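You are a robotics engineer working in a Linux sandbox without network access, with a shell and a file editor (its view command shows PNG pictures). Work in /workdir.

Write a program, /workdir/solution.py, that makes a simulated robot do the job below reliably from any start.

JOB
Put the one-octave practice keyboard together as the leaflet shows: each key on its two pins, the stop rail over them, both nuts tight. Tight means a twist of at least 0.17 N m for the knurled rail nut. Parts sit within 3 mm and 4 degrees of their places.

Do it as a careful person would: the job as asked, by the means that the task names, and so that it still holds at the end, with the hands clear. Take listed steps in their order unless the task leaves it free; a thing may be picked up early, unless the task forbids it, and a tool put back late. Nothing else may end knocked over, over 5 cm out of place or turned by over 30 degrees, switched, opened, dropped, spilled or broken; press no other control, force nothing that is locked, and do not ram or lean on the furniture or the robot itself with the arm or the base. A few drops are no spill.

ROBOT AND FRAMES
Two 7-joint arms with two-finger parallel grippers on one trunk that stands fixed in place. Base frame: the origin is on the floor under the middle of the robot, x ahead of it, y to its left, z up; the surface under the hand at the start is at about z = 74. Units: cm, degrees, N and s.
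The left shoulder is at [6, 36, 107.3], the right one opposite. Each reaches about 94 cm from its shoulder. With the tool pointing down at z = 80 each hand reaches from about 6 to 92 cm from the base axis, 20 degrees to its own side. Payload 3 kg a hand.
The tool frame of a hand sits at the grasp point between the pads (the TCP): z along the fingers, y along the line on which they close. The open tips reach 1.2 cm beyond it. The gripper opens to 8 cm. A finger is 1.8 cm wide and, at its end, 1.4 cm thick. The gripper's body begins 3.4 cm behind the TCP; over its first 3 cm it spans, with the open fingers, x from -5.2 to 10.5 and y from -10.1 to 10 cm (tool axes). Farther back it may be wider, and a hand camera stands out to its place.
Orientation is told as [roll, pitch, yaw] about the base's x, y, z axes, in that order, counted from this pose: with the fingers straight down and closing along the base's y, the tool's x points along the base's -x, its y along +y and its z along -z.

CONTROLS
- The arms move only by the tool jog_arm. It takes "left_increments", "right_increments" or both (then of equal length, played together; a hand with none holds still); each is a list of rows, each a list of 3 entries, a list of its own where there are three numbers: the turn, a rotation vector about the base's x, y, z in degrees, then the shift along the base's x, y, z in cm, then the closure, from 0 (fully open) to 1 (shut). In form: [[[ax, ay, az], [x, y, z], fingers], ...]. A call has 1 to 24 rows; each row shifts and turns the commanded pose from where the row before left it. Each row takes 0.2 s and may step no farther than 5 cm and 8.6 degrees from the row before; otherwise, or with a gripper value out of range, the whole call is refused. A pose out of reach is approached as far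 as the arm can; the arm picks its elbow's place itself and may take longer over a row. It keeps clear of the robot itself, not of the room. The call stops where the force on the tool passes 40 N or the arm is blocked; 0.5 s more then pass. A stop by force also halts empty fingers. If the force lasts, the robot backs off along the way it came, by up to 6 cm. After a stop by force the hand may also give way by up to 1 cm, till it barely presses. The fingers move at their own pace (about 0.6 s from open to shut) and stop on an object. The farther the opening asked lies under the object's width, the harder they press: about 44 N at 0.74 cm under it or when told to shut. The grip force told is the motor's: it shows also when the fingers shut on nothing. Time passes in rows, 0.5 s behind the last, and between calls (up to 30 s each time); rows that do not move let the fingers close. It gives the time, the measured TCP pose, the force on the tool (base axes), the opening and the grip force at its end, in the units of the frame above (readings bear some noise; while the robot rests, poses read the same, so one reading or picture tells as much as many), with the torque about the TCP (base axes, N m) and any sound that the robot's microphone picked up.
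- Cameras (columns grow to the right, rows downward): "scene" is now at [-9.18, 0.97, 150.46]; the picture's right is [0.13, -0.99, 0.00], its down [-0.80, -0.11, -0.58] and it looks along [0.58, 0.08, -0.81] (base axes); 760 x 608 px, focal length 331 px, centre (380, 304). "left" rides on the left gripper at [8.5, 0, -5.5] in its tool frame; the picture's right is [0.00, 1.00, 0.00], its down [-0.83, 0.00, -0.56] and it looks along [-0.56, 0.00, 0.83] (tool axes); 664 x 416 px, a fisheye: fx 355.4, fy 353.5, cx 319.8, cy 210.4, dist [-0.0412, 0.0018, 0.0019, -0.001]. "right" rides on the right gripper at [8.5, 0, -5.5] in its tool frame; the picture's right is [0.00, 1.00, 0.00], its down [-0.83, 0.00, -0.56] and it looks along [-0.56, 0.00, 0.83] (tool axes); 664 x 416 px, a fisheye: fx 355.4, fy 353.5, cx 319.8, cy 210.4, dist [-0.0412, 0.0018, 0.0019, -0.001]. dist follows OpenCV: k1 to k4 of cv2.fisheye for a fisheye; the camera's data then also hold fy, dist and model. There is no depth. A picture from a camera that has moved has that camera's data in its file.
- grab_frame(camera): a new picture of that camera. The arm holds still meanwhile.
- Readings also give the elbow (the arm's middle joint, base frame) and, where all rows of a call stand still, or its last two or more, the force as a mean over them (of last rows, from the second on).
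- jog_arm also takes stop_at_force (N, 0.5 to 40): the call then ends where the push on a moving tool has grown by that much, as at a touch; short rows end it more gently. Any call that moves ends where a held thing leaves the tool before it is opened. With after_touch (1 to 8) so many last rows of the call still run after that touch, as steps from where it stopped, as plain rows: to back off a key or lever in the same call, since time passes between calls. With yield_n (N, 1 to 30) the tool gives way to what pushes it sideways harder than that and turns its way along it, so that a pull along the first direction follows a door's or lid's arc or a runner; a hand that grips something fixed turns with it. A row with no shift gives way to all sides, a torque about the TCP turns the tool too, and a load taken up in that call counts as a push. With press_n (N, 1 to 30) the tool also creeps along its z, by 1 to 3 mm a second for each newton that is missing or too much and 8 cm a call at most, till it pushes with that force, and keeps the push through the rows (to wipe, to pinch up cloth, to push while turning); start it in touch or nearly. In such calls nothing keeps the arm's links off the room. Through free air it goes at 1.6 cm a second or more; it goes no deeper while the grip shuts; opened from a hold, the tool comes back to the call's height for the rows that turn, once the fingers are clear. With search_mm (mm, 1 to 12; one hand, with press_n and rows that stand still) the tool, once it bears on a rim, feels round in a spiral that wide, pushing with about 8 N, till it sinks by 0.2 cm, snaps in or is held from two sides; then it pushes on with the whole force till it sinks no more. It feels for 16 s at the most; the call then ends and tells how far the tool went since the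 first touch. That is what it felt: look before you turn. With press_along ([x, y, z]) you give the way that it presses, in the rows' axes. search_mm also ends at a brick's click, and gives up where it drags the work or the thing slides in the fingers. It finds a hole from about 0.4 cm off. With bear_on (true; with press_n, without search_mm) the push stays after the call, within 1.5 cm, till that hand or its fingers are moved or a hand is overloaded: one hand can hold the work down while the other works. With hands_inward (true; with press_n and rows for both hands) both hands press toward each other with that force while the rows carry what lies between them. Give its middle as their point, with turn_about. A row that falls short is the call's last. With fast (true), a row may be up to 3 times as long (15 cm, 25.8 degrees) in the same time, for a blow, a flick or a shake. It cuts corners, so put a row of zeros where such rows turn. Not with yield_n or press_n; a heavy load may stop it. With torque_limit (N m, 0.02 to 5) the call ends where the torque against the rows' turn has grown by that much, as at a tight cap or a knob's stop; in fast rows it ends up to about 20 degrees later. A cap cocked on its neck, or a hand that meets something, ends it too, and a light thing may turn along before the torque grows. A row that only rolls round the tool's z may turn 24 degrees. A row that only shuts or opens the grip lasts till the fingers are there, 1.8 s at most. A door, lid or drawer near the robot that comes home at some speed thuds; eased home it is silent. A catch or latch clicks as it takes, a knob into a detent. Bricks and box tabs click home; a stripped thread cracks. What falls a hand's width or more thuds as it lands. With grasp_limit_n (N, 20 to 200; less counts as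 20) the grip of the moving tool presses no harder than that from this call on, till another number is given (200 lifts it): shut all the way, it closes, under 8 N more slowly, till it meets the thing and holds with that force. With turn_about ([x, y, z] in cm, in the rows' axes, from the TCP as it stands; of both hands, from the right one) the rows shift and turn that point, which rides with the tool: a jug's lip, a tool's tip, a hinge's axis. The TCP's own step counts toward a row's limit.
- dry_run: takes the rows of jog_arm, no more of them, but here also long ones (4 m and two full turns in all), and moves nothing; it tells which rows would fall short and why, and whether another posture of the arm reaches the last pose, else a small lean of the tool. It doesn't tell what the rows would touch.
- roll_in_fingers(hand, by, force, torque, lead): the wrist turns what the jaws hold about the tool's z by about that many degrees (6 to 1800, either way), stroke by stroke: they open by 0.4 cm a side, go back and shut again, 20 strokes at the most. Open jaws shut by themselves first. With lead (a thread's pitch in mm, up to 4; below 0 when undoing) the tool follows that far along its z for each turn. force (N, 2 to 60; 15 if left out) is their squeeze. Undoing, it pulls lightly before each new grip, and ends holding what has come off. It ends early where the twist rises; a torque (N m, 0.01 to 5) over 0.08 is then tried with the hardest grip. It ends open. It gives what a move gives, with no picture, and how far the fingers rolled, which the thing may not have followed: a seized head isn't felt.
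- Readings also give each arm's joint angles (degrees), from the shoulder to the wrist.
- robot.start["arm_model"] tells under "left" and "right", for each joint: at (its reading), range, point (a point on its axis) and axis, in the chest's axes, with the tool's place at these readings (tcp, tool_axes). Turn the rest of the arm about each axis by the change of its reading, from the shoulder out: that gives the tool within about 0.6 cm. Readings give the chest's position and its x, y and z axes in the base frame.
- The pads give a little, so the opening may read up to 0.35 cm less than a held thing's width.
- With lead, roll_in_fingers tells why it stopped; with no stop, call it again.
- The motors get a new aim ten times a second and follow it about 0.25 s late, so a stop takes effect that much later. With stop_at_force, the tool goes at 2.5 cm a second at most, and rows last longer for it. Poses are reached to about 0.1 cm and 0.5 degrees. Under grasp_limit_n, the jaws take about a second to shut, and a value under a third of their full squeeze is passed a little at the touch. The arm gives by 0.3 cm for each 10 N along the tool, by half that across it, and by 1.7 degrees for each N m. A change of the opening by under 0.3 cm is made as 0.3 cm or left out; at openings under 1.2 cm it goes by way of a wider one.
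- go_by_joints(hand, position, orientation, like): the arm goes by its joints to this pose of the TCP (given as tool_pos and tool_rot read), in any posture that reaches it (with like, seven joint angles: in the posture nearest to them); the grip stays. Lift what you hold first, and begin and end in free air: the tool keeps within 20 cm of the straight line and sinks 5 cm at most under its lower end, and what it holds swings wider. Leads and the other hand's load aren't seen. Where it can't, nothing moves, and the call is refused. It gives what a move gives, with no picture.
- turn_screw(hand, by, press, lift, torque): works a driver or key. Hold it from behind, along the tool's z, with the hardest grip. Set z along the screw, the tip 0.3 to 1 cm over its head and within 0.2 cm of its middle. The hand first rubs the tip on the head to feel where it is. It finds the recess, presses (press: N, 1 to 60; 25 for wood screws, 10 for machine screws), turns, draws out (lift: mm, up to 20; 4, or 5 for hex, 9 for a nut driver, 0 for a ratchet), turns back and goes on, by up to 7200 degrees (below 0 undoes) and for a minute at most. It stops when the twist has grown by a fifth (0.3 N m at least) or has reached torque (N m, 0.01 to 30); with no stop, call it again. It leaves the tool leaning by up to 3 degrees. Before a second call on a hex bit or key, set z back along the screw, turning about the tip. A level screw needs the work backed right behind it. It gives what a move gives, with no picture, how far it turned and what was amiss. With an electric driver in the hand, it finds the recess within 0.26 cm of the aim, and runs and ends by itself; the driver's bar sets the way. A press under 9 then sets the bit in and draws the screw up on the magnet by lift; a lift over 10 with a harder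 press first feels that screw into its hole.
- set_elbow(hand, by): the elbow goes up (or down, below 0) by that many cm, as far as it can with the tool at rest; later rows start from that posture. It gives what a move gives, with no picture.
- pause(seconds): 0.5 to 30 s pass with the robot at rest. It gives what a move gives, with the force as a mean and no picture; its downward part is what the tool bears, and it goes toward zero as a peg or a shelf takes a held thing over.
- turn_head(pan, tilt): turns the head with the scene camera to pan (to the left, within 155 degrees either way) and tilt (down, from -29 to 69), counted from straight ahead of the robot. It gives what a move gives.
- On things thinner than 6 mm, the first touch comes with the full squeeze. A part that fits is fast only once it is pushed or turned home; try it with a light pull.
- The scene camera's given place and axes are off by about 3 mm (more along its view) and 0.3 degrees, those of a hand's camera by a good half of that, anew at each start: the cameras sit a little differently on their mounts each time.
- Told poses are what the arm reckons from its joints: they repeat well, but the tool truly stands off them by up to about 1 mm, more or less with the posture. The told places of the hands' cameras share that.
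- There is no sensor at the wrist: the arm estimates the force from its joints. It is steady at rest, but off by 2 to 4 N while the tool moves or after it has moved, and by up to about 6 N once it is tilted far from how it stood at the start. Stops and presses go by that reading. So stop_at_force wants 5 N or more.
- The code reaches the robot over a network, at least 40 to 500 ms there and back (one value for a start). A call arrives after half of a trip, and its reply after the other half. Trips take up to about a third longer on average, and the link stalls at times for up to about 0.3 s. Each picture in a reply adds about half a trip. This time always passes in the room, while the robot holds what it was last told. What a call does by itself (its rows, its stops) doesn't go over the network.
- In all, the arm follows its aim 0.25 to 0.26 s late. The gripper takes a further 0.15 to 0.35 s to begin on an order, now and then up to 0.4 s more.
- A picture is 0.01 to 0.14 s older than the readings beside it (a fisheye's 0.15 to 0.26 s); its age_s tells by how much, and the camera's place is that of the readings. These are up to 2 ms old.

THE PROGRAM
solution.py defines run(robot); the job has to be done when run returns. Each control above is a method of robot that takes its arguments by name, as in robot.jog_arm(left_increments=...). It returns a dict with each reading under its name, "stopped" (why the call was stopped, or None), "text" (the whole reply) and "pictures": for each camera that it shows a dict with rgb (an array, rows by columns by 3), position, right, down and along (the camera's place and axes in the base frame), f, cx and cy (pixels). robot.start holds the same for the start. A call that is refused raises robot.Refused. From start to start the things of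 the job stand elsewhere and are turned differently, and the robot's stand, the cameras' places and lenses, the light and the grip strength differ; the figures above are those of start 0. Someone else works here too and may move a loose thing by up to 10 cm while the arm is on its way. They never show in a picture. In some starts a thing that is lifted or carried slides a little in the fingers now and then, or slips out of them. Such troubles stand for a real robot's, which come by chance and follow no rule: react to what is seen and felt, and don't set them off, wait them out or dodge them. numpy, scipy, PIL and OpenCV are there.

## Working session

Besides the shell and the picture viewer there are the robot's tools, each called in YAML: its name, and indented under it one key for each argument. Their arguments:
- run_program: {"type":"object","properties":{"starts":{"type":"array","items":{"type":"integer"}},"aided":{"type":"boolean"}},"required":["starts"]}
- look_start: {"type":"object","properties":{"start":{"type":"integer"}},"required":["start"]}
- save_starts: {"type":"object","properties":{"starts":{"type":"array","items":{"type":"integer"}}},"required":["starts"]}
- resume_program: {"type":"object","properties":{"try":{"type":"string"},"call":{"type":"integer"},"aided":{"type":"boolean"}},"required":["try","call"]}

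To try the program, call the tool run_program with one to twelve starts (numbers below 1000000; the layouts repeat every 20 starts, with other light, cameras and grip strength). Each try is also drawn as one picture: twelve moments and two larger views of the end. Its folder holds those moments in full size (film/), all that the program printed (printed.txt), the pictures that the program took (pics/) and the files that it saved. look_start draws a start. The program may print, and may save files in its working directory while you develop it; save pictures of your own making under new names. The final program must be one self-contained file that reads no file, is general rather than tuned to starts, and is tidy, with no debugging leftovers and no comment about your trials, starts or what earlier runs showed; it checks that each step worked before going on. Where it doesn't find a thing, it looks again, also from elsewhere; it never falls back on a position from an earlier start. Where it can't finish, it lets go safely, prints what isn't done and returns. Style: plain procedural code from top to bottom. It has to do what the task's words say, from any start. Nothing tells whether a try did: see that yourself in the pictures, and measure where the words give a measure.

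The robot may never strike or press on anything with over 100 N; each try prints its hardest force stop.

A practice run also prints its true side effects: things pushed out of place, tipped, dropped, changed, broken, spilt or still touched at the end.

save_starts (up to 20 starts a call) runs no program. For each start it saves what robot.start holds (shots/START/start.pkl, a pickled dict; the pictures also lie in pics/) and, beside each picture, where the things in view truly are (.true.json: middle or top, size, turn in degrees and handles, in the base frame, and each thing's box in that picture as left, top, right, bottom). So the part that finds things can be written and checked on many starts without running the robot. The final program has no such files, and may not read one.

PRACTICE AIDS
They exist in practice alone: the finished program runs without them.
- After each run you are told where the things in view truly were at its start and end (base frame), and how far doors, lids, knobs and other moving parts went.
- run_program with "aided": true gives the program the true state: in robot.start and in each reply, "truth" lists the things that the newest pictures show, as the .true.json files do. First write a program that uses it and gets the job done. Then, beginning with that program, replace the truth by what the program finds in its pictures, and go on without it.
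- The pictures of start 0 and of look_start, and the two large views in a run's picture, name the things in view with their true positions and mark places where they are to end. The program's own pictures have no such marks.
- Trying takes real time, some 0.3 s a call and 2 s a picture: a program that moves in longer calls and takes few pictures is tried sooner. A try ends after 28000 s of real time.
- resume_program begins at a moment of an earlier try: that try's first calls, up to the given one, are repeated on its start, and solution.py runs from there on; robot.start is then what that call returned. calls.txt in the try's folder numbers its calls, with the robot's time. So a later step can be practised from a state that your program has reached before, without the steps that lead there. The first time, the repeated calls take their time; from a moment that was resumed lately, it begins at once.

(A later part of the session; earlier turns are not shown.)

```bash
cd /workdir && cat src/c_fit.py src/d_locate.py
```

```text
# ---------------------------------------------------------------- fitting outlines

# Across an edge, going outward: which channels change, and whether the sign is known.
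BRIGHT = (-1, 0, 0, 1)
DARK = (1, 0, 0, 1)
GREEN_FELT = (0, 1, 0, 1)
RED_FELT = (0, -1, 0, 1)
BRASS = (0, -1, 1, 1)
BUSHING = (0.7, -0.5, 0, 1)
ANY = (1, 1, 1, 0)


def line(start, end, outward, look, rim=False, step=0.3):
    """Rows of point, direction, outward, look and whether it only shows as a silhouette."""
    count = max(3, int(norm(np.subtract(end, start)) / step) + 1)
    along = np.subtract(end, start) / norm(np.subtract(end, start))
    return [[*point, *along, *outward, *look, rim] for point in np.linspace(start, end, count)]


def circle(centre, radius, look, count, rim=False):
    return [[centre[0] + radius * c, centre[1] + radius * s, centre[2], -s, c, 0, c, s, 0, *look, rim]
            for c, s in ring(1, count)]


def sides(half, start, end, z, look, middle=0.0, rim=False, step=0.3):
    return [row for s in (-1, 1) for row in
            line((middle + s * half, start, z), (middle + s * half, end, z), (s, 0, 0), look, rim, step)]


def across(left, right, y, z, facing, look, rim=False, step=0.12):
    return line((left, y, z), (right, y, z), (0, facing, 0), look, rim, step)


def box_edges(boxes):
    """All twelve edges of each box."""
    rows = []
    for box in boxes:
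        for start, end in itertools.combinations(corners_of([box]), 2):
            if np.count_nonzero(end - start) == 1:
                outward, inset = np.sign((start + end - box[0] - box[1]).round(6)), 0.2 * np.sign(end - start)
                rows += line(start + inset, end - inset, outward, ANY, step=0.8 if inset[1] else 0.3)
    return rows


@functools.cache
def fallen_outline(fallen):
    """The edges of a part that may lie any way up."""
    if fallen.kind == 'nut':
        top = KNURL - 1.5 if fallen.quarters else 0
        far, near = (np.array(circle((0, 0, z), 1.25, BRASS, 30, rim=True)) for z in (top, top - KNURL))
        near[:, 6:12] *= -1
        return np.vstack([far, near, circle((0, 0, 0), 0.3, DARK, 14)])
    rows = np.array(box_edges(body(fallen.kind)))
    if fallen.kind == 'rail':
        rows = np.vstack([rows] + [circle((0, y, z), 0.37, ANY, 10) for y in (-STUD_X, STUD_X) for z in (0, -1.4)])
    T = rolled(fallen)
    return np.c_[apply(T, rows[:, :3]), rows[:, 3:6] @ T[:3, :3].T, rows[:, 6:9] @ T[:3, :3].T, rows[:, 9:]]


def outline(kind):
    """The edges of a thing that show in a picture."""
    if isinstance(kind, Fallen):
        return fallen_outline(kind)
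    if kind == 'nut':
        return np.array(circle((0, 0, 0), 1.25, BRASS, 36) + circle((0, 0, 0), 0.3, DARK, 12))
    if kind == 'rail':
        rows = sides(0.885, -11, 11, 0, ANY, rim=True)
        for s in (-1, 1):
            rows += across(-0.6, 0.6, 11.4 * s, 0, s, ANY) + circle((0, STUD_X * s, 0), 0.37, ANY, 14)
        return np.array(rows)
    if kind == 'frame':
        rows = sides(11.347, -13.6, 13.6, 5.11, ANY, rim=True, step=0.45)
        for s, key in ((-1, 'C'), (1, 'B')):
            if key in dict(state['fitted']):
                rows += line((8.45 * s, -12.4, 5.11), (8.45 * s, 13, 5.11), (-s, 0, 0), BRIGHT, True, 0.45)
        rows += sides(8.34, -11, -4.7, 2.09, GREEN_FELT, step=0.45)
        rows += sides(8.34, 11.2, 12.4, 3.18, GREEN_FELT, step=0.45)
        for left, right in ((-11, -8.9), (8.9, 11)):
            rows += across(left, right, 14.04, 5.11, 1, ANY, True, 0.2)
            rows += across(left, right, -14.0, 5.11, -1, ANY, True, 0.2)
        for y, z, facing, look in ((-11.465, 2.09, -1, GREEN_FELT), (-4.18, 2.09, 1, GREEN_FELT),
                                   (2.71, 3.18, -1, RED_FELT), (3.51, 3.18, 1, RED_FELT), (10.79, 3.18, -1, GREEN_FELT)):
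            rows += across(-7.8, 7.8, y, z, facing, look, True, 0.45)
        return np.array(rows)
    rows = across(-0.4, 0.4, 10.2, 0, 1, BRIGHT)
    rows += across(-0.12, 0.12, -0.32, 0, -1, DARK, step=0.04) + across(-0.12, 0.12, 0.32, 0, 1, DARK, step=0.04)
    rows += sides(0.38, -0.22, 0.22, 0, BUSHING, step=0.08)
    if kind == 'black':
        rows += sides(0.46, -10.1, -3.5, 1.1, DARK, rim=True, step=0.2) + across(-0.3, 0.3, -3.3, 1.1, 1, DARK, True, 0.08)
        return np.array(rows + sides(0.61, -2.8, 9.9, 0, BRIGHT, step=0.45))
    rows += sides(0.61, -10.4, 9.9, 0, BRIGHT) + across(-0.4, 0.4, -2.8, 0, 1, BRIGHT)
    if kind in WHITE_SLOTS:
        middle = head_offset(kind)
        rows += sides(1.1, -15.5, -11.1, 0, BRIGHT, middle)
        rows += across(middle - 0.85, middle + 0.85, -15.8, 0, -1, BRIGHT, step=0.2)
    return np.array(rows)


def stud_edges(eye):
    """The sides of the two studs as they stand out from where the eye is."""
    rows = []
    for x, side in itertools.product((-STUD_X, STUD_X), (-1, 1)):
        outward = np.cross((0, 0, side), eye - (x, STUD_Y, 0))
        outward /= norm(outward)
        foot = (x, STUD_Y, 0) + 0.3 * outward
        rows += line(foot + (0, 0, 5.5), foot + (0, 0, 7.7), outward, ANY, step=0.2)
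    return rows


def body(kind):
    """The boxes that a thing is made of."""
    if isinstance(kind, Fallen):
        return [np.sort(apply(rolled(kind), box), axis=0) for box in body(kind.kind)]
    if kind == 'nut':
        return [((-1.25, -1.25, -1.5), (1.25, 1.25, 0))]
    if kind == 'rail':
        return [((-0.9, -11.4, -1.4), (0.9, 11.4, 0))]
    if kind == 'frame':
        boxes = [((8.4, -14.05, 0), (11.35, 14.05, 5.1)), ((-11.35, -14.05, 0), (-8.4, 14.05, 5.1)),
                 ((-8.4, -14, 0), (8.4, -13, 3.1))]
        return boxes + [((x - 0.3, STUD_Y - 0.3, 5), (x + 0.3, STUD_Y + 0.3, STUD_TOP)) for x in (-STUD_X, STUD_X)]
    if kind == 'black':
        return [((-0.61, -10.6, -1.8), (0.61, 10.2, 0)), ((-0.5, -10.3, 0), (0.5, -3.27, 1.1))]
    middle = head_offset(kind) if kind in WHITE_SLOTS else 0.0
    return [((-0.61, -10.8, -1.8), (0.61, 10.2, 0)), ((middle - 1.1, -15.8, -1.8), (middle + 1.1, -10.8, 0))]


def length_of(kind):
    return np.ptp(corners_of(body(kind))[:, 1])


def midway(kind):
    """From a part's origin to its middle."""
    return pose((0, corners_of(body(kind))[:, 1].min() + length_of(kind) / 2, -HEIGHT[kind] / 2))


def grown(boxes, by):
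    return [(np.subtract(low, by), np.add(high, by)) for low, high in boxes]


def seen_edges(view, edges, T, kind, covers):
    """The edge rows that the view can show, with the thing at T in the camera's axes."""
    eye = inv(T)[:3, 3]
    if kind == 'frame':
        edges = np.vstack([edges, stud_edges(eye)])
    points, outward = edges[:, :3], edges[:, 6:9]
    seen = in_sight(view, apply(T, points))
    seen &= (edges[:, 13] == 0) | (((eye - points) * outward).sum(1) < 0.05 * (eye[2] - points[:, 2]))
    if isinstance(kind, Fallen):
        seen &= (kind.kind == 'nut') | ~crosses(eye, points, grown(body(kind), -0.02))
    else:
        seen &= ~crosses(eye, points + (0, 0, 0.1) + 0.15 * (eye - points) / norm(eye - points, axis=1)[:, None],
                         body(kind)[:3])
    for cover, place in list(covers) + view['load']:
        local = inv(place) @ eye_of(view) @ T
        seen &= ~crosses(apply(local, eye), apply(local, points), grown(body(cover), (0.12, 0.12, 0)))
    return edges[seen]


def find_edges(view, edges, T, reach):
    """Searches across each edge for the sharpest step: its pixel, normal and strength."""
    uv = pixels(view, apply(T, edges[:, :3]))
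    along = pixels(view, apply(T, edges[:, :3] + 0.02 * edges[:, 3:6])) - uv
    along /= norm(along, axis=1)[:, None] + 1e-12
    normal = np.c_[-along[:, 1], along[:, 0]]
    outward = pixels(view, apply(T, edges[:, :3] + 0.02 * edges[:, 6:9])) - uv
    normal *= np.sign((normal * outward).sum(1))[:, None]
    steps = np.arange(-reach - 2, reach + 2.01, 0.5)
    grid = (uv[:, None, None] + steps[:, None, None] * normal[:, None, None]
            + np.array([-1.5, 0, 1.5])[:, None] * along[:, None, None])
    profile = sample(view['channels'], grid.reshape(len(uv), -1, 2)).reshape(len(uv), len(steps), 3, 3).mean(2)
    slope = 2 * gaussian_filter1d(profile, 1.6, axis=1, order=1) * edges[:, None, 9:12]
    strength = np.where(edges[:, 12:13] > 0, np.maximum(slope.sum(2), 0), norm(slope, axis=2))
    score = strength / (gaussian_filter1d(profile[..., 0], 3, axis=1) + 20) * np.exp(-0.5 * (steps / reach) ** 2)
    score[:, 1:-1] *= strength[:, 1:-1] >= np.maximum(strength[:, :-2], strength[:, 2:])
    best, rows = score[:, 4:-4].argmax(1) + 4, np.arange(len(uv))
    before, peak, after = (strength[rows, best + k] for k in (-1, 0, 1))
    offset = steps[best] + 0.5 * np.clip((after - before) / (2 * np.maximum(2 * peak - before - after, 1e-6)), -1, 1)
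    return uv + offset[:, None] * normal, normal, peak * (score[rows, best] > 0)


def adjust(kind, views, place, spread, reaches, covers=()):
    """Fits the numbers x, of prior spread about zero, so that place(x, i) puts the outline on view i.

    Returns x and the share of the edges that were met. Long sides often lie against their like, so fewer do.
    """
    edges, spread = outline(kind), np.asarray(spread, float)
    x, met = np.zeros(len(spread)), []
    for reach in reaches:
        normal_matrix, gradient, met = np.diag(spread ** -2), x / spread ** 2, []
        for i, view in enumerate(views):
            T = place(x, i)
            seen = seen_edges(view, edges, T, kind, covers)
            if len(seen) < 6:
                continue
            found, normal, strength = find_edges(view, seen, T, reach)
            misses = np.array([((pixels(view, apply(place(x + step, i), seen[:, :3])) - found) * normal).sum(1)
                               for step in np.vstack([0 * x, 1e-3 * np.eye(len(x))])])
            miss, slopes = misses[0], (misses[1:] - misses[0]) / 1e-3
            weight = ramp(strength, 1.5, 5.5) / (1 + (miss / (reach / 3)) ** 2) / 1.5 ** 2
            normal_matrix += (slopes * weight) @ slopes.T
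            gradient = gradient + slopes @ (weight * miss)
            met.append(np.c_[np.abs(seen[:, 4]) > 0.7, (strength > 2) & (np.abs(miss) < 1.3)])
        x = x - np.linalg.solve(normal_matrix, gradient)
    lengthwise, met = np.vstack(met + [np.zeros((0, 2), bool)]).T
    return x, min(met[~lengthwise].sum() / max(6, (~lengthwise).sum()),
                  1.5 * met[lengthwise].sum() / max(6, lengthwise.sum()))


def fit(kind, views, base, spread, reach, inner=np.eye(4), covers=()):
    """The pose base @ small move @ inner that fits the views, and how well it does."""
    cameras = [inv(eye_of(view)) @ base for view in views]
    reaches = [r for r in (20, 14, 10, 7, 5) if r <= reach] + [4, 3, 2, 2]
    x, quality = adjust(kind, views, lambda x, i: cameras[i] @ nudge(x) @ inner, spread, reaches, covers)
    return base @ nudge(x) @ inner, quality

# ---------------------------------------------------------------- the survey

def fit_lying(kind, view, T, reach, covers=()):
    """Fits a part that lies on the table. It starts from a few turns, as a shadow can pass for an edge."""
    fits = []
    for turn in (0, 3, -3):
        start = T @ pose((np.radians(turn) * 5, 0, 0), (0, 0, turn))
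        fits.append(fit(kind, [view], start, (0.7, 0.7, 0.03, 0.05, 0.05, 2.5), reach, covers=covers))
        if fits[-1][1] > 0.92 or kind == 'nut':
            break
    return max(fits, key=lambda entry: entry[1])


def best_view(views, T, points):
    """The view that shows most of these points of a thing, from nearest by."""
    def merit(view):
        seen = apply(inv(eye_of(view)) @ T, points)
        return in_sight(view, seen).mean() - 0.01 * norm(seen, axis=1).mean()
    return max(views, key=merit)


def blot(mask, T, boxes, margin):
    """Marks a thing's footprint in a map."""
    for low, high in boxes:
        corners = spots((low[0] - margin, high[0] + margin), (low[1] - margin, high[1] + margin))
        cells = (apply(T, np.c_[corners, np.zeros(4)])[:, :2] - MAP_ORIGIN) * MAP_SCALE
        cv2.fillConvexPoly(mask, np.rint(cells[[0, 1, 3, 2], ::-1]).astype(np.int32), 1)


def near(share, cells):
    return cv2.dilate(share, np.ones((2 * cells + 1, 2 * cells + 1))) > 0.5


def name_white_keys(keys, views, names):
    """Gives each white key the name whose dot is most like its own."""
    costs = np.zeros((len(keys), len(names)))
    for i, key in enumerate(keys):
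        view = best_view(views, key['pose'], [(0, y, 0) for y in (-15, -14, -13, -8, -3, 0)])
        T = fit_lying('white', view, key['pose'], 5)[0]
        cell = np.clip(np.rint((T[:2, 3] - MAP_ORIGIN) * MAP_SCALE).astype(int), 0, np.subtract(MAP_SHAPE, 1))
        for j, name in enumerate(names):
            dot = np.c_[ring(0.65, 16) + (head_offset(name), -13.8), np.zeros(16)]
            tint = tints(sample(view['rgb'], pixels(view, apply(inv(eye_of(view)) @ T, dot))))
            costs[i, j] = norm(np.median(tint - view['table'][tuple(cell)], axis=0)[1:] - DOT_TINTS[name])
    for i, j in zip(*linear_sum_assignment(costs)):
        keys[i]['kind'] = names[j]


def read_table(views, wanted):
    """Finds the frame, the leaflet and the wanted kinds of loose part in the views."""
    maps = map_table(views)
    rim = table_rim(maps[0.0])
    classes, taken = classify(maps, rim), np.zeros(MAP_SHAPE, np.uint8)
    found = {'parts': [], 'table': MAP_ORIGIN + rim[:, ::-1] / MAP_SCALE}
    coarse = (np.indices(MAP_SHAPE) % 2 == 0).all(0)
    for kind, anchors, least in (('frame', near(classes['brown', 1.7], 24) & coarse, 0.35),
                                 ('leaflet', near(classes['pale', 0.0], 1) & near(classes['green', 0.0], 1), 0.45)):
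        for score, *place in best_matches(classes, kind, anchors, 1, 8):
            if score > least:
                found[kind] = lying(kind, *place)
    if 'frame' in state and 'frame' not in found:
        found['frame'] = state['frame']
    if 'frame' in found:
        blot(taken, found['frame'], [((-11.4, -14.1), (11.4, 14.1))], 0)
    if 'leaflet' in found:
        blot(taken, found['leaflet'], [((-21, 0), (21, 40))], 0)
    names = [name for name in WHITE_SLOTS if name in wanted]
    for kind, count, anchors in (('white', len(names), near(classes['yellow', 1.7], 2)),
                                 ('black', wanted.count('black'), near(classes['yellow', 1.7], 2)),
                                 ('rail', wanted.count('rail'), near(classes['brown', 1.7], 0)),
                                 ('nut', wanted.count('nut'), near(classes['brass', 1.7], 2))):
        for score, *place in best_matches(classes, kind, anchors & (taken == 0), count + 4, 1.5) if count else []:
            T = lying(kind, *place)
            cell = np.rint((np.array(place[:2]) - MAP_ORIGIN) * MAP_SCALE).astype(int)
            if count == 0 or score < 0.45 or taken[tuple(cell)]:
                continue
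            T, quality = fit_lying(kind, best_view(views, T, outline(kind)[::5, :3]), T, 7)
            note('   found', kind, '%.2f %.2f' % (score, quality), T[:2, 3], round(yaw_of(T)))
            if quality > 0.4:
                found['parts'].append({'kind': kind, 'pose': T})
                blot(taken, T, body(kind), 0.3)
                count -= 1
    name_white_keys([part for part in found['parts'] if part['kind'] == 'white'], views, names)
    return found
```

```bash
cd /workdir && cat src/e_move.py src/f_plan.py
```

```text
# ---------------------------------------------------------------- moving the arms

ARM_REACH = 70.3
WRIST_RANGE = (-197, 107)
TRAVEL_HEIGHT = TABLE + 11.0


def call(control, **arguments):
    state['reply'] = getattr(state['robot'], control)(**arguments)
    return state['reply']


def tool(hand):
    T = np.eye(4)
    T[:3, :3] = Rotation.from_euler('xyz', state['reply'][hand + '_tool_rot'], degrees=True).as_matrix()
    T[:3, 3] = state['reply'][hand + '_tool_pos']
    return T @ DOWN


def gap(hand):
    return state['reply'][hand + '_finger_gap']


def look(hand):
    return make_view(state['robot'].grab_frame(camera=hand)['pictures'][hand], hand, gap(hand))


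def tool_in(view):
    """The tool's pose when the picture was taken."""
    return view['told'] @ inv(state['lens'][view['hand']])


def hand_pose(xyz, heading=0.0, pitch=0.0):
    return pose(xyz, (0, 0, heading)) @ pose(turn=(0, pitch, 0)) @ DOWN


def camera_at(hand, xyz, heading=0.0, pitch=0.0):
    """The tool pose that puts the hand's camera at a point."""
    return hand_pose(xyz, heading, pitch) @ pose(-state['lens'][hand][:3, 3])


def raised(T, by):
    return pose((0, 0, by)) @ T


def backed(T, by):
    return T @ pose((0, 0, -by))


def shoulder(hand):
    return np.array([6.0, 36.0 * SIDE[hand], 107.3])


def wrist_offset(hand, T):
    """From the shoulder to where the forearm meets the tool's axis."""
    return apply(T, (0, 0, -21.0)) - shoulder(hand)


def bearing(hand, T):
    offset = wrist_offset(hand, T)
    return np.degrees(np.arctan2(offset[1], offset[0]))


def wrist_angle(hand, T):
    """The last joint's angle at this tool pose."""
    middle = np.mean(WRIST_RANGE)
    return middle + wrap(SIDE[hand] * (yaw_of(T @ DOWN) - bearing(hand, T)) - middle)


def heading_of(hand, T):
    """The tool's yaw, counted on through the wrist's whole range."""
    return bearing(hand, T) + SIDE[hand] * wrist_angle(hand, T)


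def spare_reach(hand, T):
    """How much farther than this pose the arm could stretch; below zero where it cannot get there."""
    offset = wrist_offset(hand, T)
    axial = offset @ T[:3, 2]
    stretch = np.hypot(axial, np.sqrt(offset @ offset - axial ** 2) - 8.8)
    return ARM_REACH - stretch if WRIST_RANGE[0] < wrist_angle(hand, T) < WRIST_RANGE[1] else -9.0


def line_of_poses(hand, start, end, step=4.0):
    """Poses from start to end that turn the way the wrist can."""
    first, last = heading_of(hand, start), heading_of(hand, end)
    tilt = pose(turn=(0, 0, -first)) @ start
    tilting = turn_of(pose(turn=(0, 0, -last)) @ end @ inv(tilt))
    count = int(max(norm(end[:3, 3] - start[:3, 3]) / step, np.hypot(last - first, norm(tilting)) / 7.5)) + 1
    poses = []
    for t in np.linspace(0, 1, count + 1):
        T = pose(turn=(0, 0, first + t * (last - first))) @ pose(turn=t * tilting) @ tilt
        T[:3, 3] = start[:3, 3] + t * (end[:3, 3] - start[:3, 3])
        poses.append(T)
    return poses


def rows_through(hand, targets, step):
    rows, closure = [], 1 - state['opening'][hand] / OPEN
    for start, end in zip([tool(hand)] + targets, targets):
        poses = line_of_poses(hand, start, end, step)
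        rows += [[turn_of(B @ inv(A)).tolist(), (B - A)[:3, 3].tolist(), closure] for A, B in zip(poses, poses[1:])]
    return rows + [[[0, 0, 0], [0, 0, 0], closure]]


def move(hand, *targets, step=4.0, touch=None):
    """Moves through the poses. With touch (N) it tells whether it got there untouched."""
    rows = rows_through(hand, list(targets), step)
    for first in range(0, len(rows), 24):
        arguments = {hand + '_increments': rows[first:first + 24]}
        if touch:
            arguments['stop_at_force'] = touch
        stopped = call('jog_arm', **arguments)['stopped']
        note('STOP', stopped) if stopped else None
        if stopped and touch:
            return False
        if stopped:
            raise Trouble(f'the {hand} arm was stopped: {stopped}')
    if norm(difference(tool(hand), targets[-1]) / (1, 1, 1, 8, 8, 8)) > 1.0:
        note('SHORT', [(T[:3, 3], round(yaw_of(T)), round(wrist_angle(hand, T)), round(spare_reach(hand, T), 1)) for T in targets], state['reply']['text'])
        raise Trouble(f'the {hand} arm fell short')
    return True


def raise_elbow(hand):
    """The elbow sinks sideways over many moves, until the shoulder's joints reach their ends."""
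    sideways = np.cross((0, 0, 1), wrist_offset(hand, tool(hand)))
    lean = (state['reply'][hand + '_elbow'] - shoulder(hand)) @ sideways / norm(sideways)
    note('    lean %.0f' % lean, hand, state['reply'][hand + '_joint angles'], round(wrist_angle(hand, tool(hand))), tool(hand)[:3, 3])
    if abs(lean) > 7:
        call('set_elbow', hand=hand, by=40)
        note('    ELBOW', state['reply'][hand + '_elbow'], state['reply'][hand + '_joint angles'])


def set_fingers(hand, opening):
    state['opening'][hand] = opening
    call('jog_arm', **{hand + '_increments': [[[0, 0, 0], [0, 0, 0], 1 - opening / OPEN]] * 5})


def wound_up(hand):
    return abs(state['reply'][hand + '_joint angles'][0]) > 80


def unwind(hand, y):
    """Goes by the joints to a plain posture, with the tool pointing down from high above the table."""
    turn = SIDE[hand] * np.degrees(np.arctan2(shoulder(hand)[1] - y, 40))
    call('go_by_joints', hand=hand, position=[46, y, 104], orientation=[0, 0, 0], like=[turn, -5, 0, 130, 0, 55, turn])
    note('    JOINTS', state['reply'][hand + '_joint angles'], state['reply']['time'])


def park(hand):
    """Takes the hand out to its own side, and turns the shoulder back if it has wound itself up."""
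    place = (46, 58 * SIDE[hand], 104)
    if norm(tool(hand)[:3, 3] - place) > 2 and not (wound_up(hand) and tool(hand)[2, 3] > TRAVEL_HEIGHT + 8):
        state['opening'][hand] = OPEN
        travel(hand, hand_pose(place))
    if wound_up(hand):
        unwind(hand, place[1])


def take_turn(hand):
    """Gets the other hand out of this one's way."""
    park('left' if hand == 'right' else 'right')
    if abs(state['reply'][hand + '_joint angles'][0]) > 100:
        park(hand)
    state['hand'] = hand


# ---------------------------------------------------------------- keeping clear

def hand_boxes(opening):
    """The hand as boxes in the tool's axes; each reaches far back, which covers the way in."""
    boxes = [((-2.2, -10.2, -20), (2.2, 10.2, -3.3)), ((-3.3, -10.3, -20), (3.3, 10.3, -5.0)),
             ((-5.4, -2.3, -20), (10.6, 2.3, -3.5)), ((-7, -7, -30), (7, 7, -12))]
    for above_tip, thickness in ((0, 1.43), (1.7, 1.65), (2.0, 1.9), (2.3, 2.15), (2.7, 2.4), (3.1, 2.62)):
        for side in (1, -1):
            ys = sorted((side * opening / 2, side * (opening / 2 + thickness)))
            boxes.append(((-0.95, ys[0], -20), (0.95, ys[1], TIP - above_tip)))
    return np.array(boxes)


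def top_points(kind, T):
    """Points along the upper edges of a thing."""
    if kind == 'leaflet':
        across_up = spots(np.arange(-21.5, 21.6, 1), np.arange(0, 31, 1.5))
        front = np.c_[across_up[:, 0], across_up[:, 1] * 0.5, across_up[:, 1] * 0.866]
        return apply(T, np.vstack([front, front * (1, -1, 1) + (0, 31, 0)]))
    points = []
    for low, high in body(kind):
        xs, ys = (np.linspace(low[i], high[i], int((high[i] - low[i]) / 0.6) + 2) for i in (0, 1))
        points += [(x, y, high[2]) for x, y in np.vstack([spots(xs, ys[[0, -1]]), spots(xs[[0, -1]], ys)])]
    return apply(T, points)


def obstacles(but=None):
    things = [('frame', state['frame']), ('leaflet', state['leaflet'])] + seated()
    things += [(part['kind'], part['pose']) for part in state['parts'] if part is not but]
    pins = [(x, y, z) for x in (np.arange(12) - 5.5) * PITCH for y, z in ((BALANCE_Y, 5.8), (-5.7, 3.9), (-10.2, 3.9))]
    bed = [(x, y, KEY_BED - 0.1) for x, y in spots(np.arange(-8, 8.1), np.arange(-14, 14.1))]
    return np.vstack([top_points(kind, T) for kind, T in things] + [apply(state['frame'], pins + bed)])


def seated():
    return [(kind, state['frame'] @ T) for kind, T in state['fitted']]


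def clearance(boxes, T, points, most=3.0):
    """The least distance from the points to the boxes at T."""
    boxes, local = np.asarray(boxes, float), apply(inv(T), points)
    local = local[((local > boxes[:, 0].min(0) - most) & (local < boxes[:, 1].max(0) + most)).all(1)]
    outside = np.maximum(boxes[:, 0] - local[:, None], local[:, None] - boxes[:, 1])
    return (norm(np.maximum(outside, 0), axis=2) + np.minimum(outside.max(2), 0)).min(initial=most)


def free_to_slide(kind, T, points):
    """The room round a part that lies at T, up to 6 cm; none where it would leave the table."""
    boxes, bottom = body(kind), lowest(body(kind), T)
    walls = points[(points[:, 2] > bottom + 0.4) & (points[:, 2] < TABLE + 12)] * (1, 1, 0) + (0, 0, bottom + 0.5)
    if not within(apply(T, corners_of(boxes))[:, :2], state['table'], 2).all():
        return -9.0
    return clearance(boxes, T, walls, 6.0)


def lowest(boxes, T):
    return apply(T, corners_of(boxes))[:, 2].min()


def within_reach(hand, T):
    """The pose, turned and drawn back towards the shoulder until the arm gets there and the leaflet leaves room."""
    leaflet = top_points('leaflet', state['leaflet'])
    back = (shoulder(hand) - T[:3, 3]) * (1, 1, 0)
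    for _ in range(60):
        excess = wrist_angle(hand, T) - np.clip(wrist_angle(hand, T), WRIST_RANGE[0] + 1, WRIST_RANGE[1] - 1)
        T = pose(T[:3, 3], (0, 0, -SIDE[hand] * excess)) @ pose(-T[:3, 3]) @ T
        if spare_reach(hand, T) > 1.5 and clearance(hand_boxes(OPEN), T, leaflet) > 2:
            break
        T = pose(back / norm(back)) @ T
    return T


def travel(hand, goal, load=None):
    """Goes up, over and down to the goal, and does its turning where the leaflet leaves room.

    A load passes high enough over the studs to clear them even if it droops in the fingers.
    """
    if tool(hand)[2, 3] > TRAVEL_HEIGHT - 2.5:
        raise_elbow(hand)
    start, boxes = tool(hand), hand_boxes(state['opening'][hand])
    leaflet = top_points('leaflet', state['leaflet']) if 'leaflet' in state else np.zeros((0, 3))
    ends = [raised(T, max(0, TRAVEL_HEIGHT - T[2, 3])) for T in (start, goal)]
    if load:
        least = TABLE + STUD_TOP + 0.75 + 0.08 * length_of(load['kind'])
        ends = [raised(T, max(0, least - lowest(body(load['kind']), T @ load['held']))) for T in ends]
    routes = []
    for back in (0, 6, 12, 18, 24):
        route = [pose((-np.clip(T[0, 3] - 38, 0, back), 0, 0)) @ T for T in ends]
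        route = [ends[0], *route, ends[1]]
        poses = [T for A, B in zip(route, route[1:]) for T in line_of_poses(hand, A, B)[1:]]
        room = min(clearance(boxes, T, leaflet) for T in poses)
        if load:
            room = min([room] + [clearance(body(load['kind']), T @ load['held'], leaflet) for T in poses])
        routes.append((min(room, 2.0) - 0.01 * back, route))
        if room > 2:
            break
    route = [start] + max(routes, key=lambda entry: entry[0])[1]
    move(hand, *[B for A, B in zip(route, route[1:]) if norm(A - B) > 0.05 and norm(B - goal) > 0.05], goal)


# ---------------------------------------------------------------- choosing a grip

def grip_pose(grip, with_roll=True):
    """The tool's pose in the part's axes. A rolled grip rights the part as the fingers close."""
    return (pose((0, grip['along'], -grip['depth'] / 2), (0, 0, grip['spin']))
            @ pose(turn=(grip['roll'] * with_roll, 0, 0))
            @ pose((0, 0, -grip['depth'] / 2), (0, grip['pitch'], 0)) @ DOWN @ pose((0, 0, -TIP)))


@functools.cache
def grips(kind):
    """The ways to take a part, the plainest first."""
    plays = (1.6, 1.0, 0.55) if isinstance(kind, Fallen) else (1.0, 0.55)
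    depths = (1.3,) if kind == Fallen('nut', 2) else (0.95, 0.75)
    if name_of(kind) == 'nut':
        places = [(0, spin, 0) for spin in range(0, 360, 15)]
    elif isinstance(kind, Fallen):
        places = [(along, spin, 0.3 * abs(along - 4)) for spin in (90, -90)
                  for along in np.arange(-2 if kind.kind == 'black' else -9, 9.1)]
    elif kind == 'rail':
        places = [(-s * along, 90 * s, abs(along - 4)) for s in (1, -1) for along in (3.5, 4, 5, 6)]
    else:
        places = [(along, spin, 0.4 * abs(along - 3.5) + 5 * (spin < 0))
                  for along in (1.8, 2.6, 3.5, 4.5, 5.5, 6.5, 7.5) for spin in (90, -90)]
    leans = [(0, 0, 0)] + [(0, s * a, 1 + a / 4) for s in (1, -1) for a in (8, 15, 22, 30)]
    rolls = (6, 10, 13, 16, 20, 28, 36) if isinstance(kind, Fallen) else (6, 10, 13, 16, 20)
    leans += [(s * a, 0, 1 + a / 3) for s in (1, -1) for a in rolls]
    leans += [(roll, pitch, 6) for roll in (-8, 8) for pitch in (-12, -5, 5, 12)]
    options = [dict(along=along, spin=spin, roll=roll, pitch=pitch, depth=depth,
                    opening=WIDTH[kind] + play + abs(roll) / 150,
                    cost=cost + more + 8 * (depths[0] - depth) + 2 * (plays[0] - play))
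               for along, spin, cost in places for roll, pitch, more in leans for depth in depths for play in plays]
    return sorted(options, key=lambda grip: grip['cost'])


def grip_penalty(hand, grip, T, points):
    """How poor the grip is for a part that lies at T; infinite where it won't do."""
    at = T @ grip_pose(grip)
    reach = min(spare_reach(hand, at), spare_reach(hand, raised(at, 9)))
    if reach < 0:
        return np.inf
    boxes = hand_boxes(grip['opening'])
    room, height = clearance(boxes, at, points), lowest(boxes, at) - TABLE
    if room < -0.15 or height < 0.05:
        return np.inf
    room = min(room, height + 0.2)
    blocked = sum(norm(difference(at, tried) / (1, 1, 1, 8, 8, 8)) < 2 for tried in state['blocked'])
    return 25 * max(0.45 - room, 0) + 50 * max(0.1 - room, 0) + max(1.5 - reach, 0) + 6 * blocked


def seats(kind, where):
    """The poses in the frame's axes that the part may end in."""
    if kind == 'nut':
        return [pose((STUD_X * where, STUD_Y, CHEEK_TOP + 1.4 + 1.5), (0, 0, spin)) for spin in range(0, 360, 15)]
    if kind == 'rail':
        return [pose((0, STUD_Y, CHEEK_TOP + 1.4), (0, 0, spin)) for spin in (-90, 90)]
    return [pose(((where - 5.5) * PITCH, BALANCE_Y, KEY_BED + HEIGHT[kind]))]


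def seat_for(hand, kind, where, grip):
    """The seat that this grip can bring the part to, or None. Over a nut the camera stays above the keys."""
    if kind == 'nut' and (grip['roll'] or grip['pitch'] or grip['depth'] < 0.9):
        return None
    options = []
    for seat in seats(kind, where):
        at = state['frame'] @ seat @ grip_pose(grip, False)
        if min(spare_reach(hand, raised(at, by)) for by in (0, 6)) > 0.5:
            inward = -where * at[:3, 0] @ state['frame'][:3, 0]
            cost = -abs(inward) - 0.1 * inward if kind == 'nut' else abs(wrist_angle(hand, at) + 45)
            options.append((cost, seat))
    return min(options, key=lambda option: option[0])[1] if options else None


def best_grip(hand, kind, T, points, allowed, limit=np.inf):
    """The cheapest allowed grip on a part at T, with its cost."""
    best, best_cost = None, limit
    for grip in grips(kind):
        if grip['cost'] >= best_cost:
            break
        cost = grip['cost'] + grip_penalty(hand, grip, T, points)
        if name_of(kind) == 'nut':
            cost += abs(wrist_angle(hand, T @ grip_pose(grip)) + 45) / 200
        if cost < best_cost and allowed(grip):
            best, best_cost = grip, cost
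    return best_cost, best


def suits_handing_over(hand, kind, grip):
    """Whether the grip turns the fallen part's top to the other hand and leaves room for it."""
    if kind.kind == 'nut':
        return kind.quarters == 2 and not grip['pitch']
    return (kind.quarters in (2, SIDE[hand] * np.sign(grip['spin']))
            and grip['along'] >= 6 and abs(grip['pitch']) <= 15)


def direct_plans(part, where, T, points, limit=np.inf):
    """For each hand, the best grip that takes the part from T straight to its seat, or else to the other hand."""
    plans = []
    for hand in SIDE:
        def allowed(grip, hand=hand):
            if isinstance(part['kind'], Fallen):
                return suits_handing_over(hand, part['kind'], grip)
            return seat_for(hand, part['kind'], where, grip) is not None
        cost, grip = best_grip(hand, part['kind'], T, points, allowed, limit)
        if grip:
            plans.append(dict(part=part, hand=hand, grip=grip, allowed=allowed, rest=None,
                              cost=cost - 0.05 * SIDE[hand] * T[1, 3]))
    return plans


def resting_places(kind, points):
    """Free places on the table, the roomiest and most central first."""
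    places = []
    for x, y in spots(np.arange(36, 80, 3), np.arange(-54, 55, 3)):
        for yaw in (0,) if name_of(kind) == 'nut' else (-90, 0, 90, 180):
            T = lying(kind, x, y, yaw_of(state['frame']) + 90 + yaw)
            room = free_to_slide(kind, T, points)
            if room > 2.5:
                places.append((np.hypot(x - 52, y) / 10 + (yaw != -90) - room, T))
    return [T for _, T in sorted(places, key=lambda place: place[0])]


def plan_by_way_of_the_table(part, where, points):
    """A grip that brings the part to a free place from where it can be taken to its seat."""
    kind, plans = part['kind'], []
    hands = [hand for hand in SIDE if best_grip(hand, kind, part['pose'], points, lambda grip: True)[1]]
    for rest in resting_places(kind, points)[:60] if hands else []:
        if kind != Fallen(name_of(kind), 0) and not direct_plans(part, where, rest, points, 4):
            continue
        for hand in hands:
            def allowed(grip, hand=hand, rest=rest):
                return grip_penalty(hand, dict(grip, roll=0), rest, points) < 3
            cost, grip = best_grip(hand, kind, part['pose'], points, allowed)
            if grip:
                plans.append(dict(part=part, hand=hand, grip=grip, allowed=allowed, rest=rest, cost=cost + 10))
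        if plans:
            break
    return plans


def plan_dragging(part, points):
    """A way to drag a hemmed-in part under the shut fingers to where they can get round it."""
    kind, T = part['kind'], part['pose']
    on_table = T[2, 3] < TABLE + HEIGHT[kind] + 1.2
    least = min(free_to_slide(kind, T, points), 0.5) - 0.2
    sideways = 0 if name_of(kind) == 'nut' else 12 if HEIGHT[kind] > WIDTH[kind] else 2
    ways = sorted(itertools.product((3, 6, 10, 15), ring(1, 16).tolist()), key=lambda way: way[0] + sideways * abs(way[1][0]))
    presses = [dict(along=along, spin=spin, roll=roll, pitch=pitch, depth=0, opening=0)
               for lean in (0, 10, -10, 20, -20, 30, -30) for roll, pitch in ((0, lean), (lean, 0))
               for along in ((0,) if name_of(kind) == 'nut' else (0, -1.5, 2, 4, 6)) for spin in (90, -90, 0, 180)]
    presses = [(hand, grip) for grip in presses for hand in SIDE if grip_penalty(hand, grip, T, points) < 6]
    for length, way in ways:
        shift = length * (T[:3, :2] @ way) * (1, 1, 0)
        path = [pose(shift * step / length) @ T for step in range(length + 1)]
        if min(free_to_slide(kind, P, points) for P in path) < least:
            continue
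        if any(best_grip(hand, kind, path[-1], points, lambda grip: True, 5)[1] for hand in SIDE):
            for hand, grip in presses:
                if all(grip_penalty(hand, grip, P, points) < 6 for P in path[::-2]):
                    return [dict(part=part, hand=hand, grip=grip, shift=shift, cost=22 if on_table else 60)]
    return []


def neighbours(part):
    points = top_points(part['kind'], part['pose'])
    return [other for other in state['parts']
            if other is not part and clearance(body(other['kind']), other['pose'], points) < 3]


def make_plan(kind, where):
    """Chooses which part to take, with which hand and grip. A fallen part comes first, the topmost of them.

    Where there is no getting at it, a neighbour is moved out of the way.
    """
    parts = [part for part in state['parts'] if isinstance(part['kind'], Fallen)]
    parts = [max(parts, key=lambda part: part['pose'][2, 3])] if parts else [
        part for part in state['parts'] if part['kind'] == kind]
    plans = [plan for part in parts for plan in direct_plans(part, where, part['pose'], obstacles(part))]
    if min((plan['cost'] for plan in plans), default=np.inf) > 14:
        plans += [plan for part in parts for plan in plan_by_way_of_the_table(part, where, obstacles(part))]
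    if min((plan['cost'] for plan in plans), default=np.inf) > 24:
        plans += [plan for part in parts for plan in plan_dragging(part, obstacles(part))]
    for other in [] if plans else [other for part in parts for other in neighbours(part)]:
        plans += (plan_by_way_of_the_table(other, dict(STEPS)[name_of(other['kind'])], obstacles(other))
                  or plan_dragging(other, obstacles(other)))
    if not plans:
        raise Trouble(f'no way to take the {kind}')
    return min(plans, key=lambda plan: plan['cost'])
```

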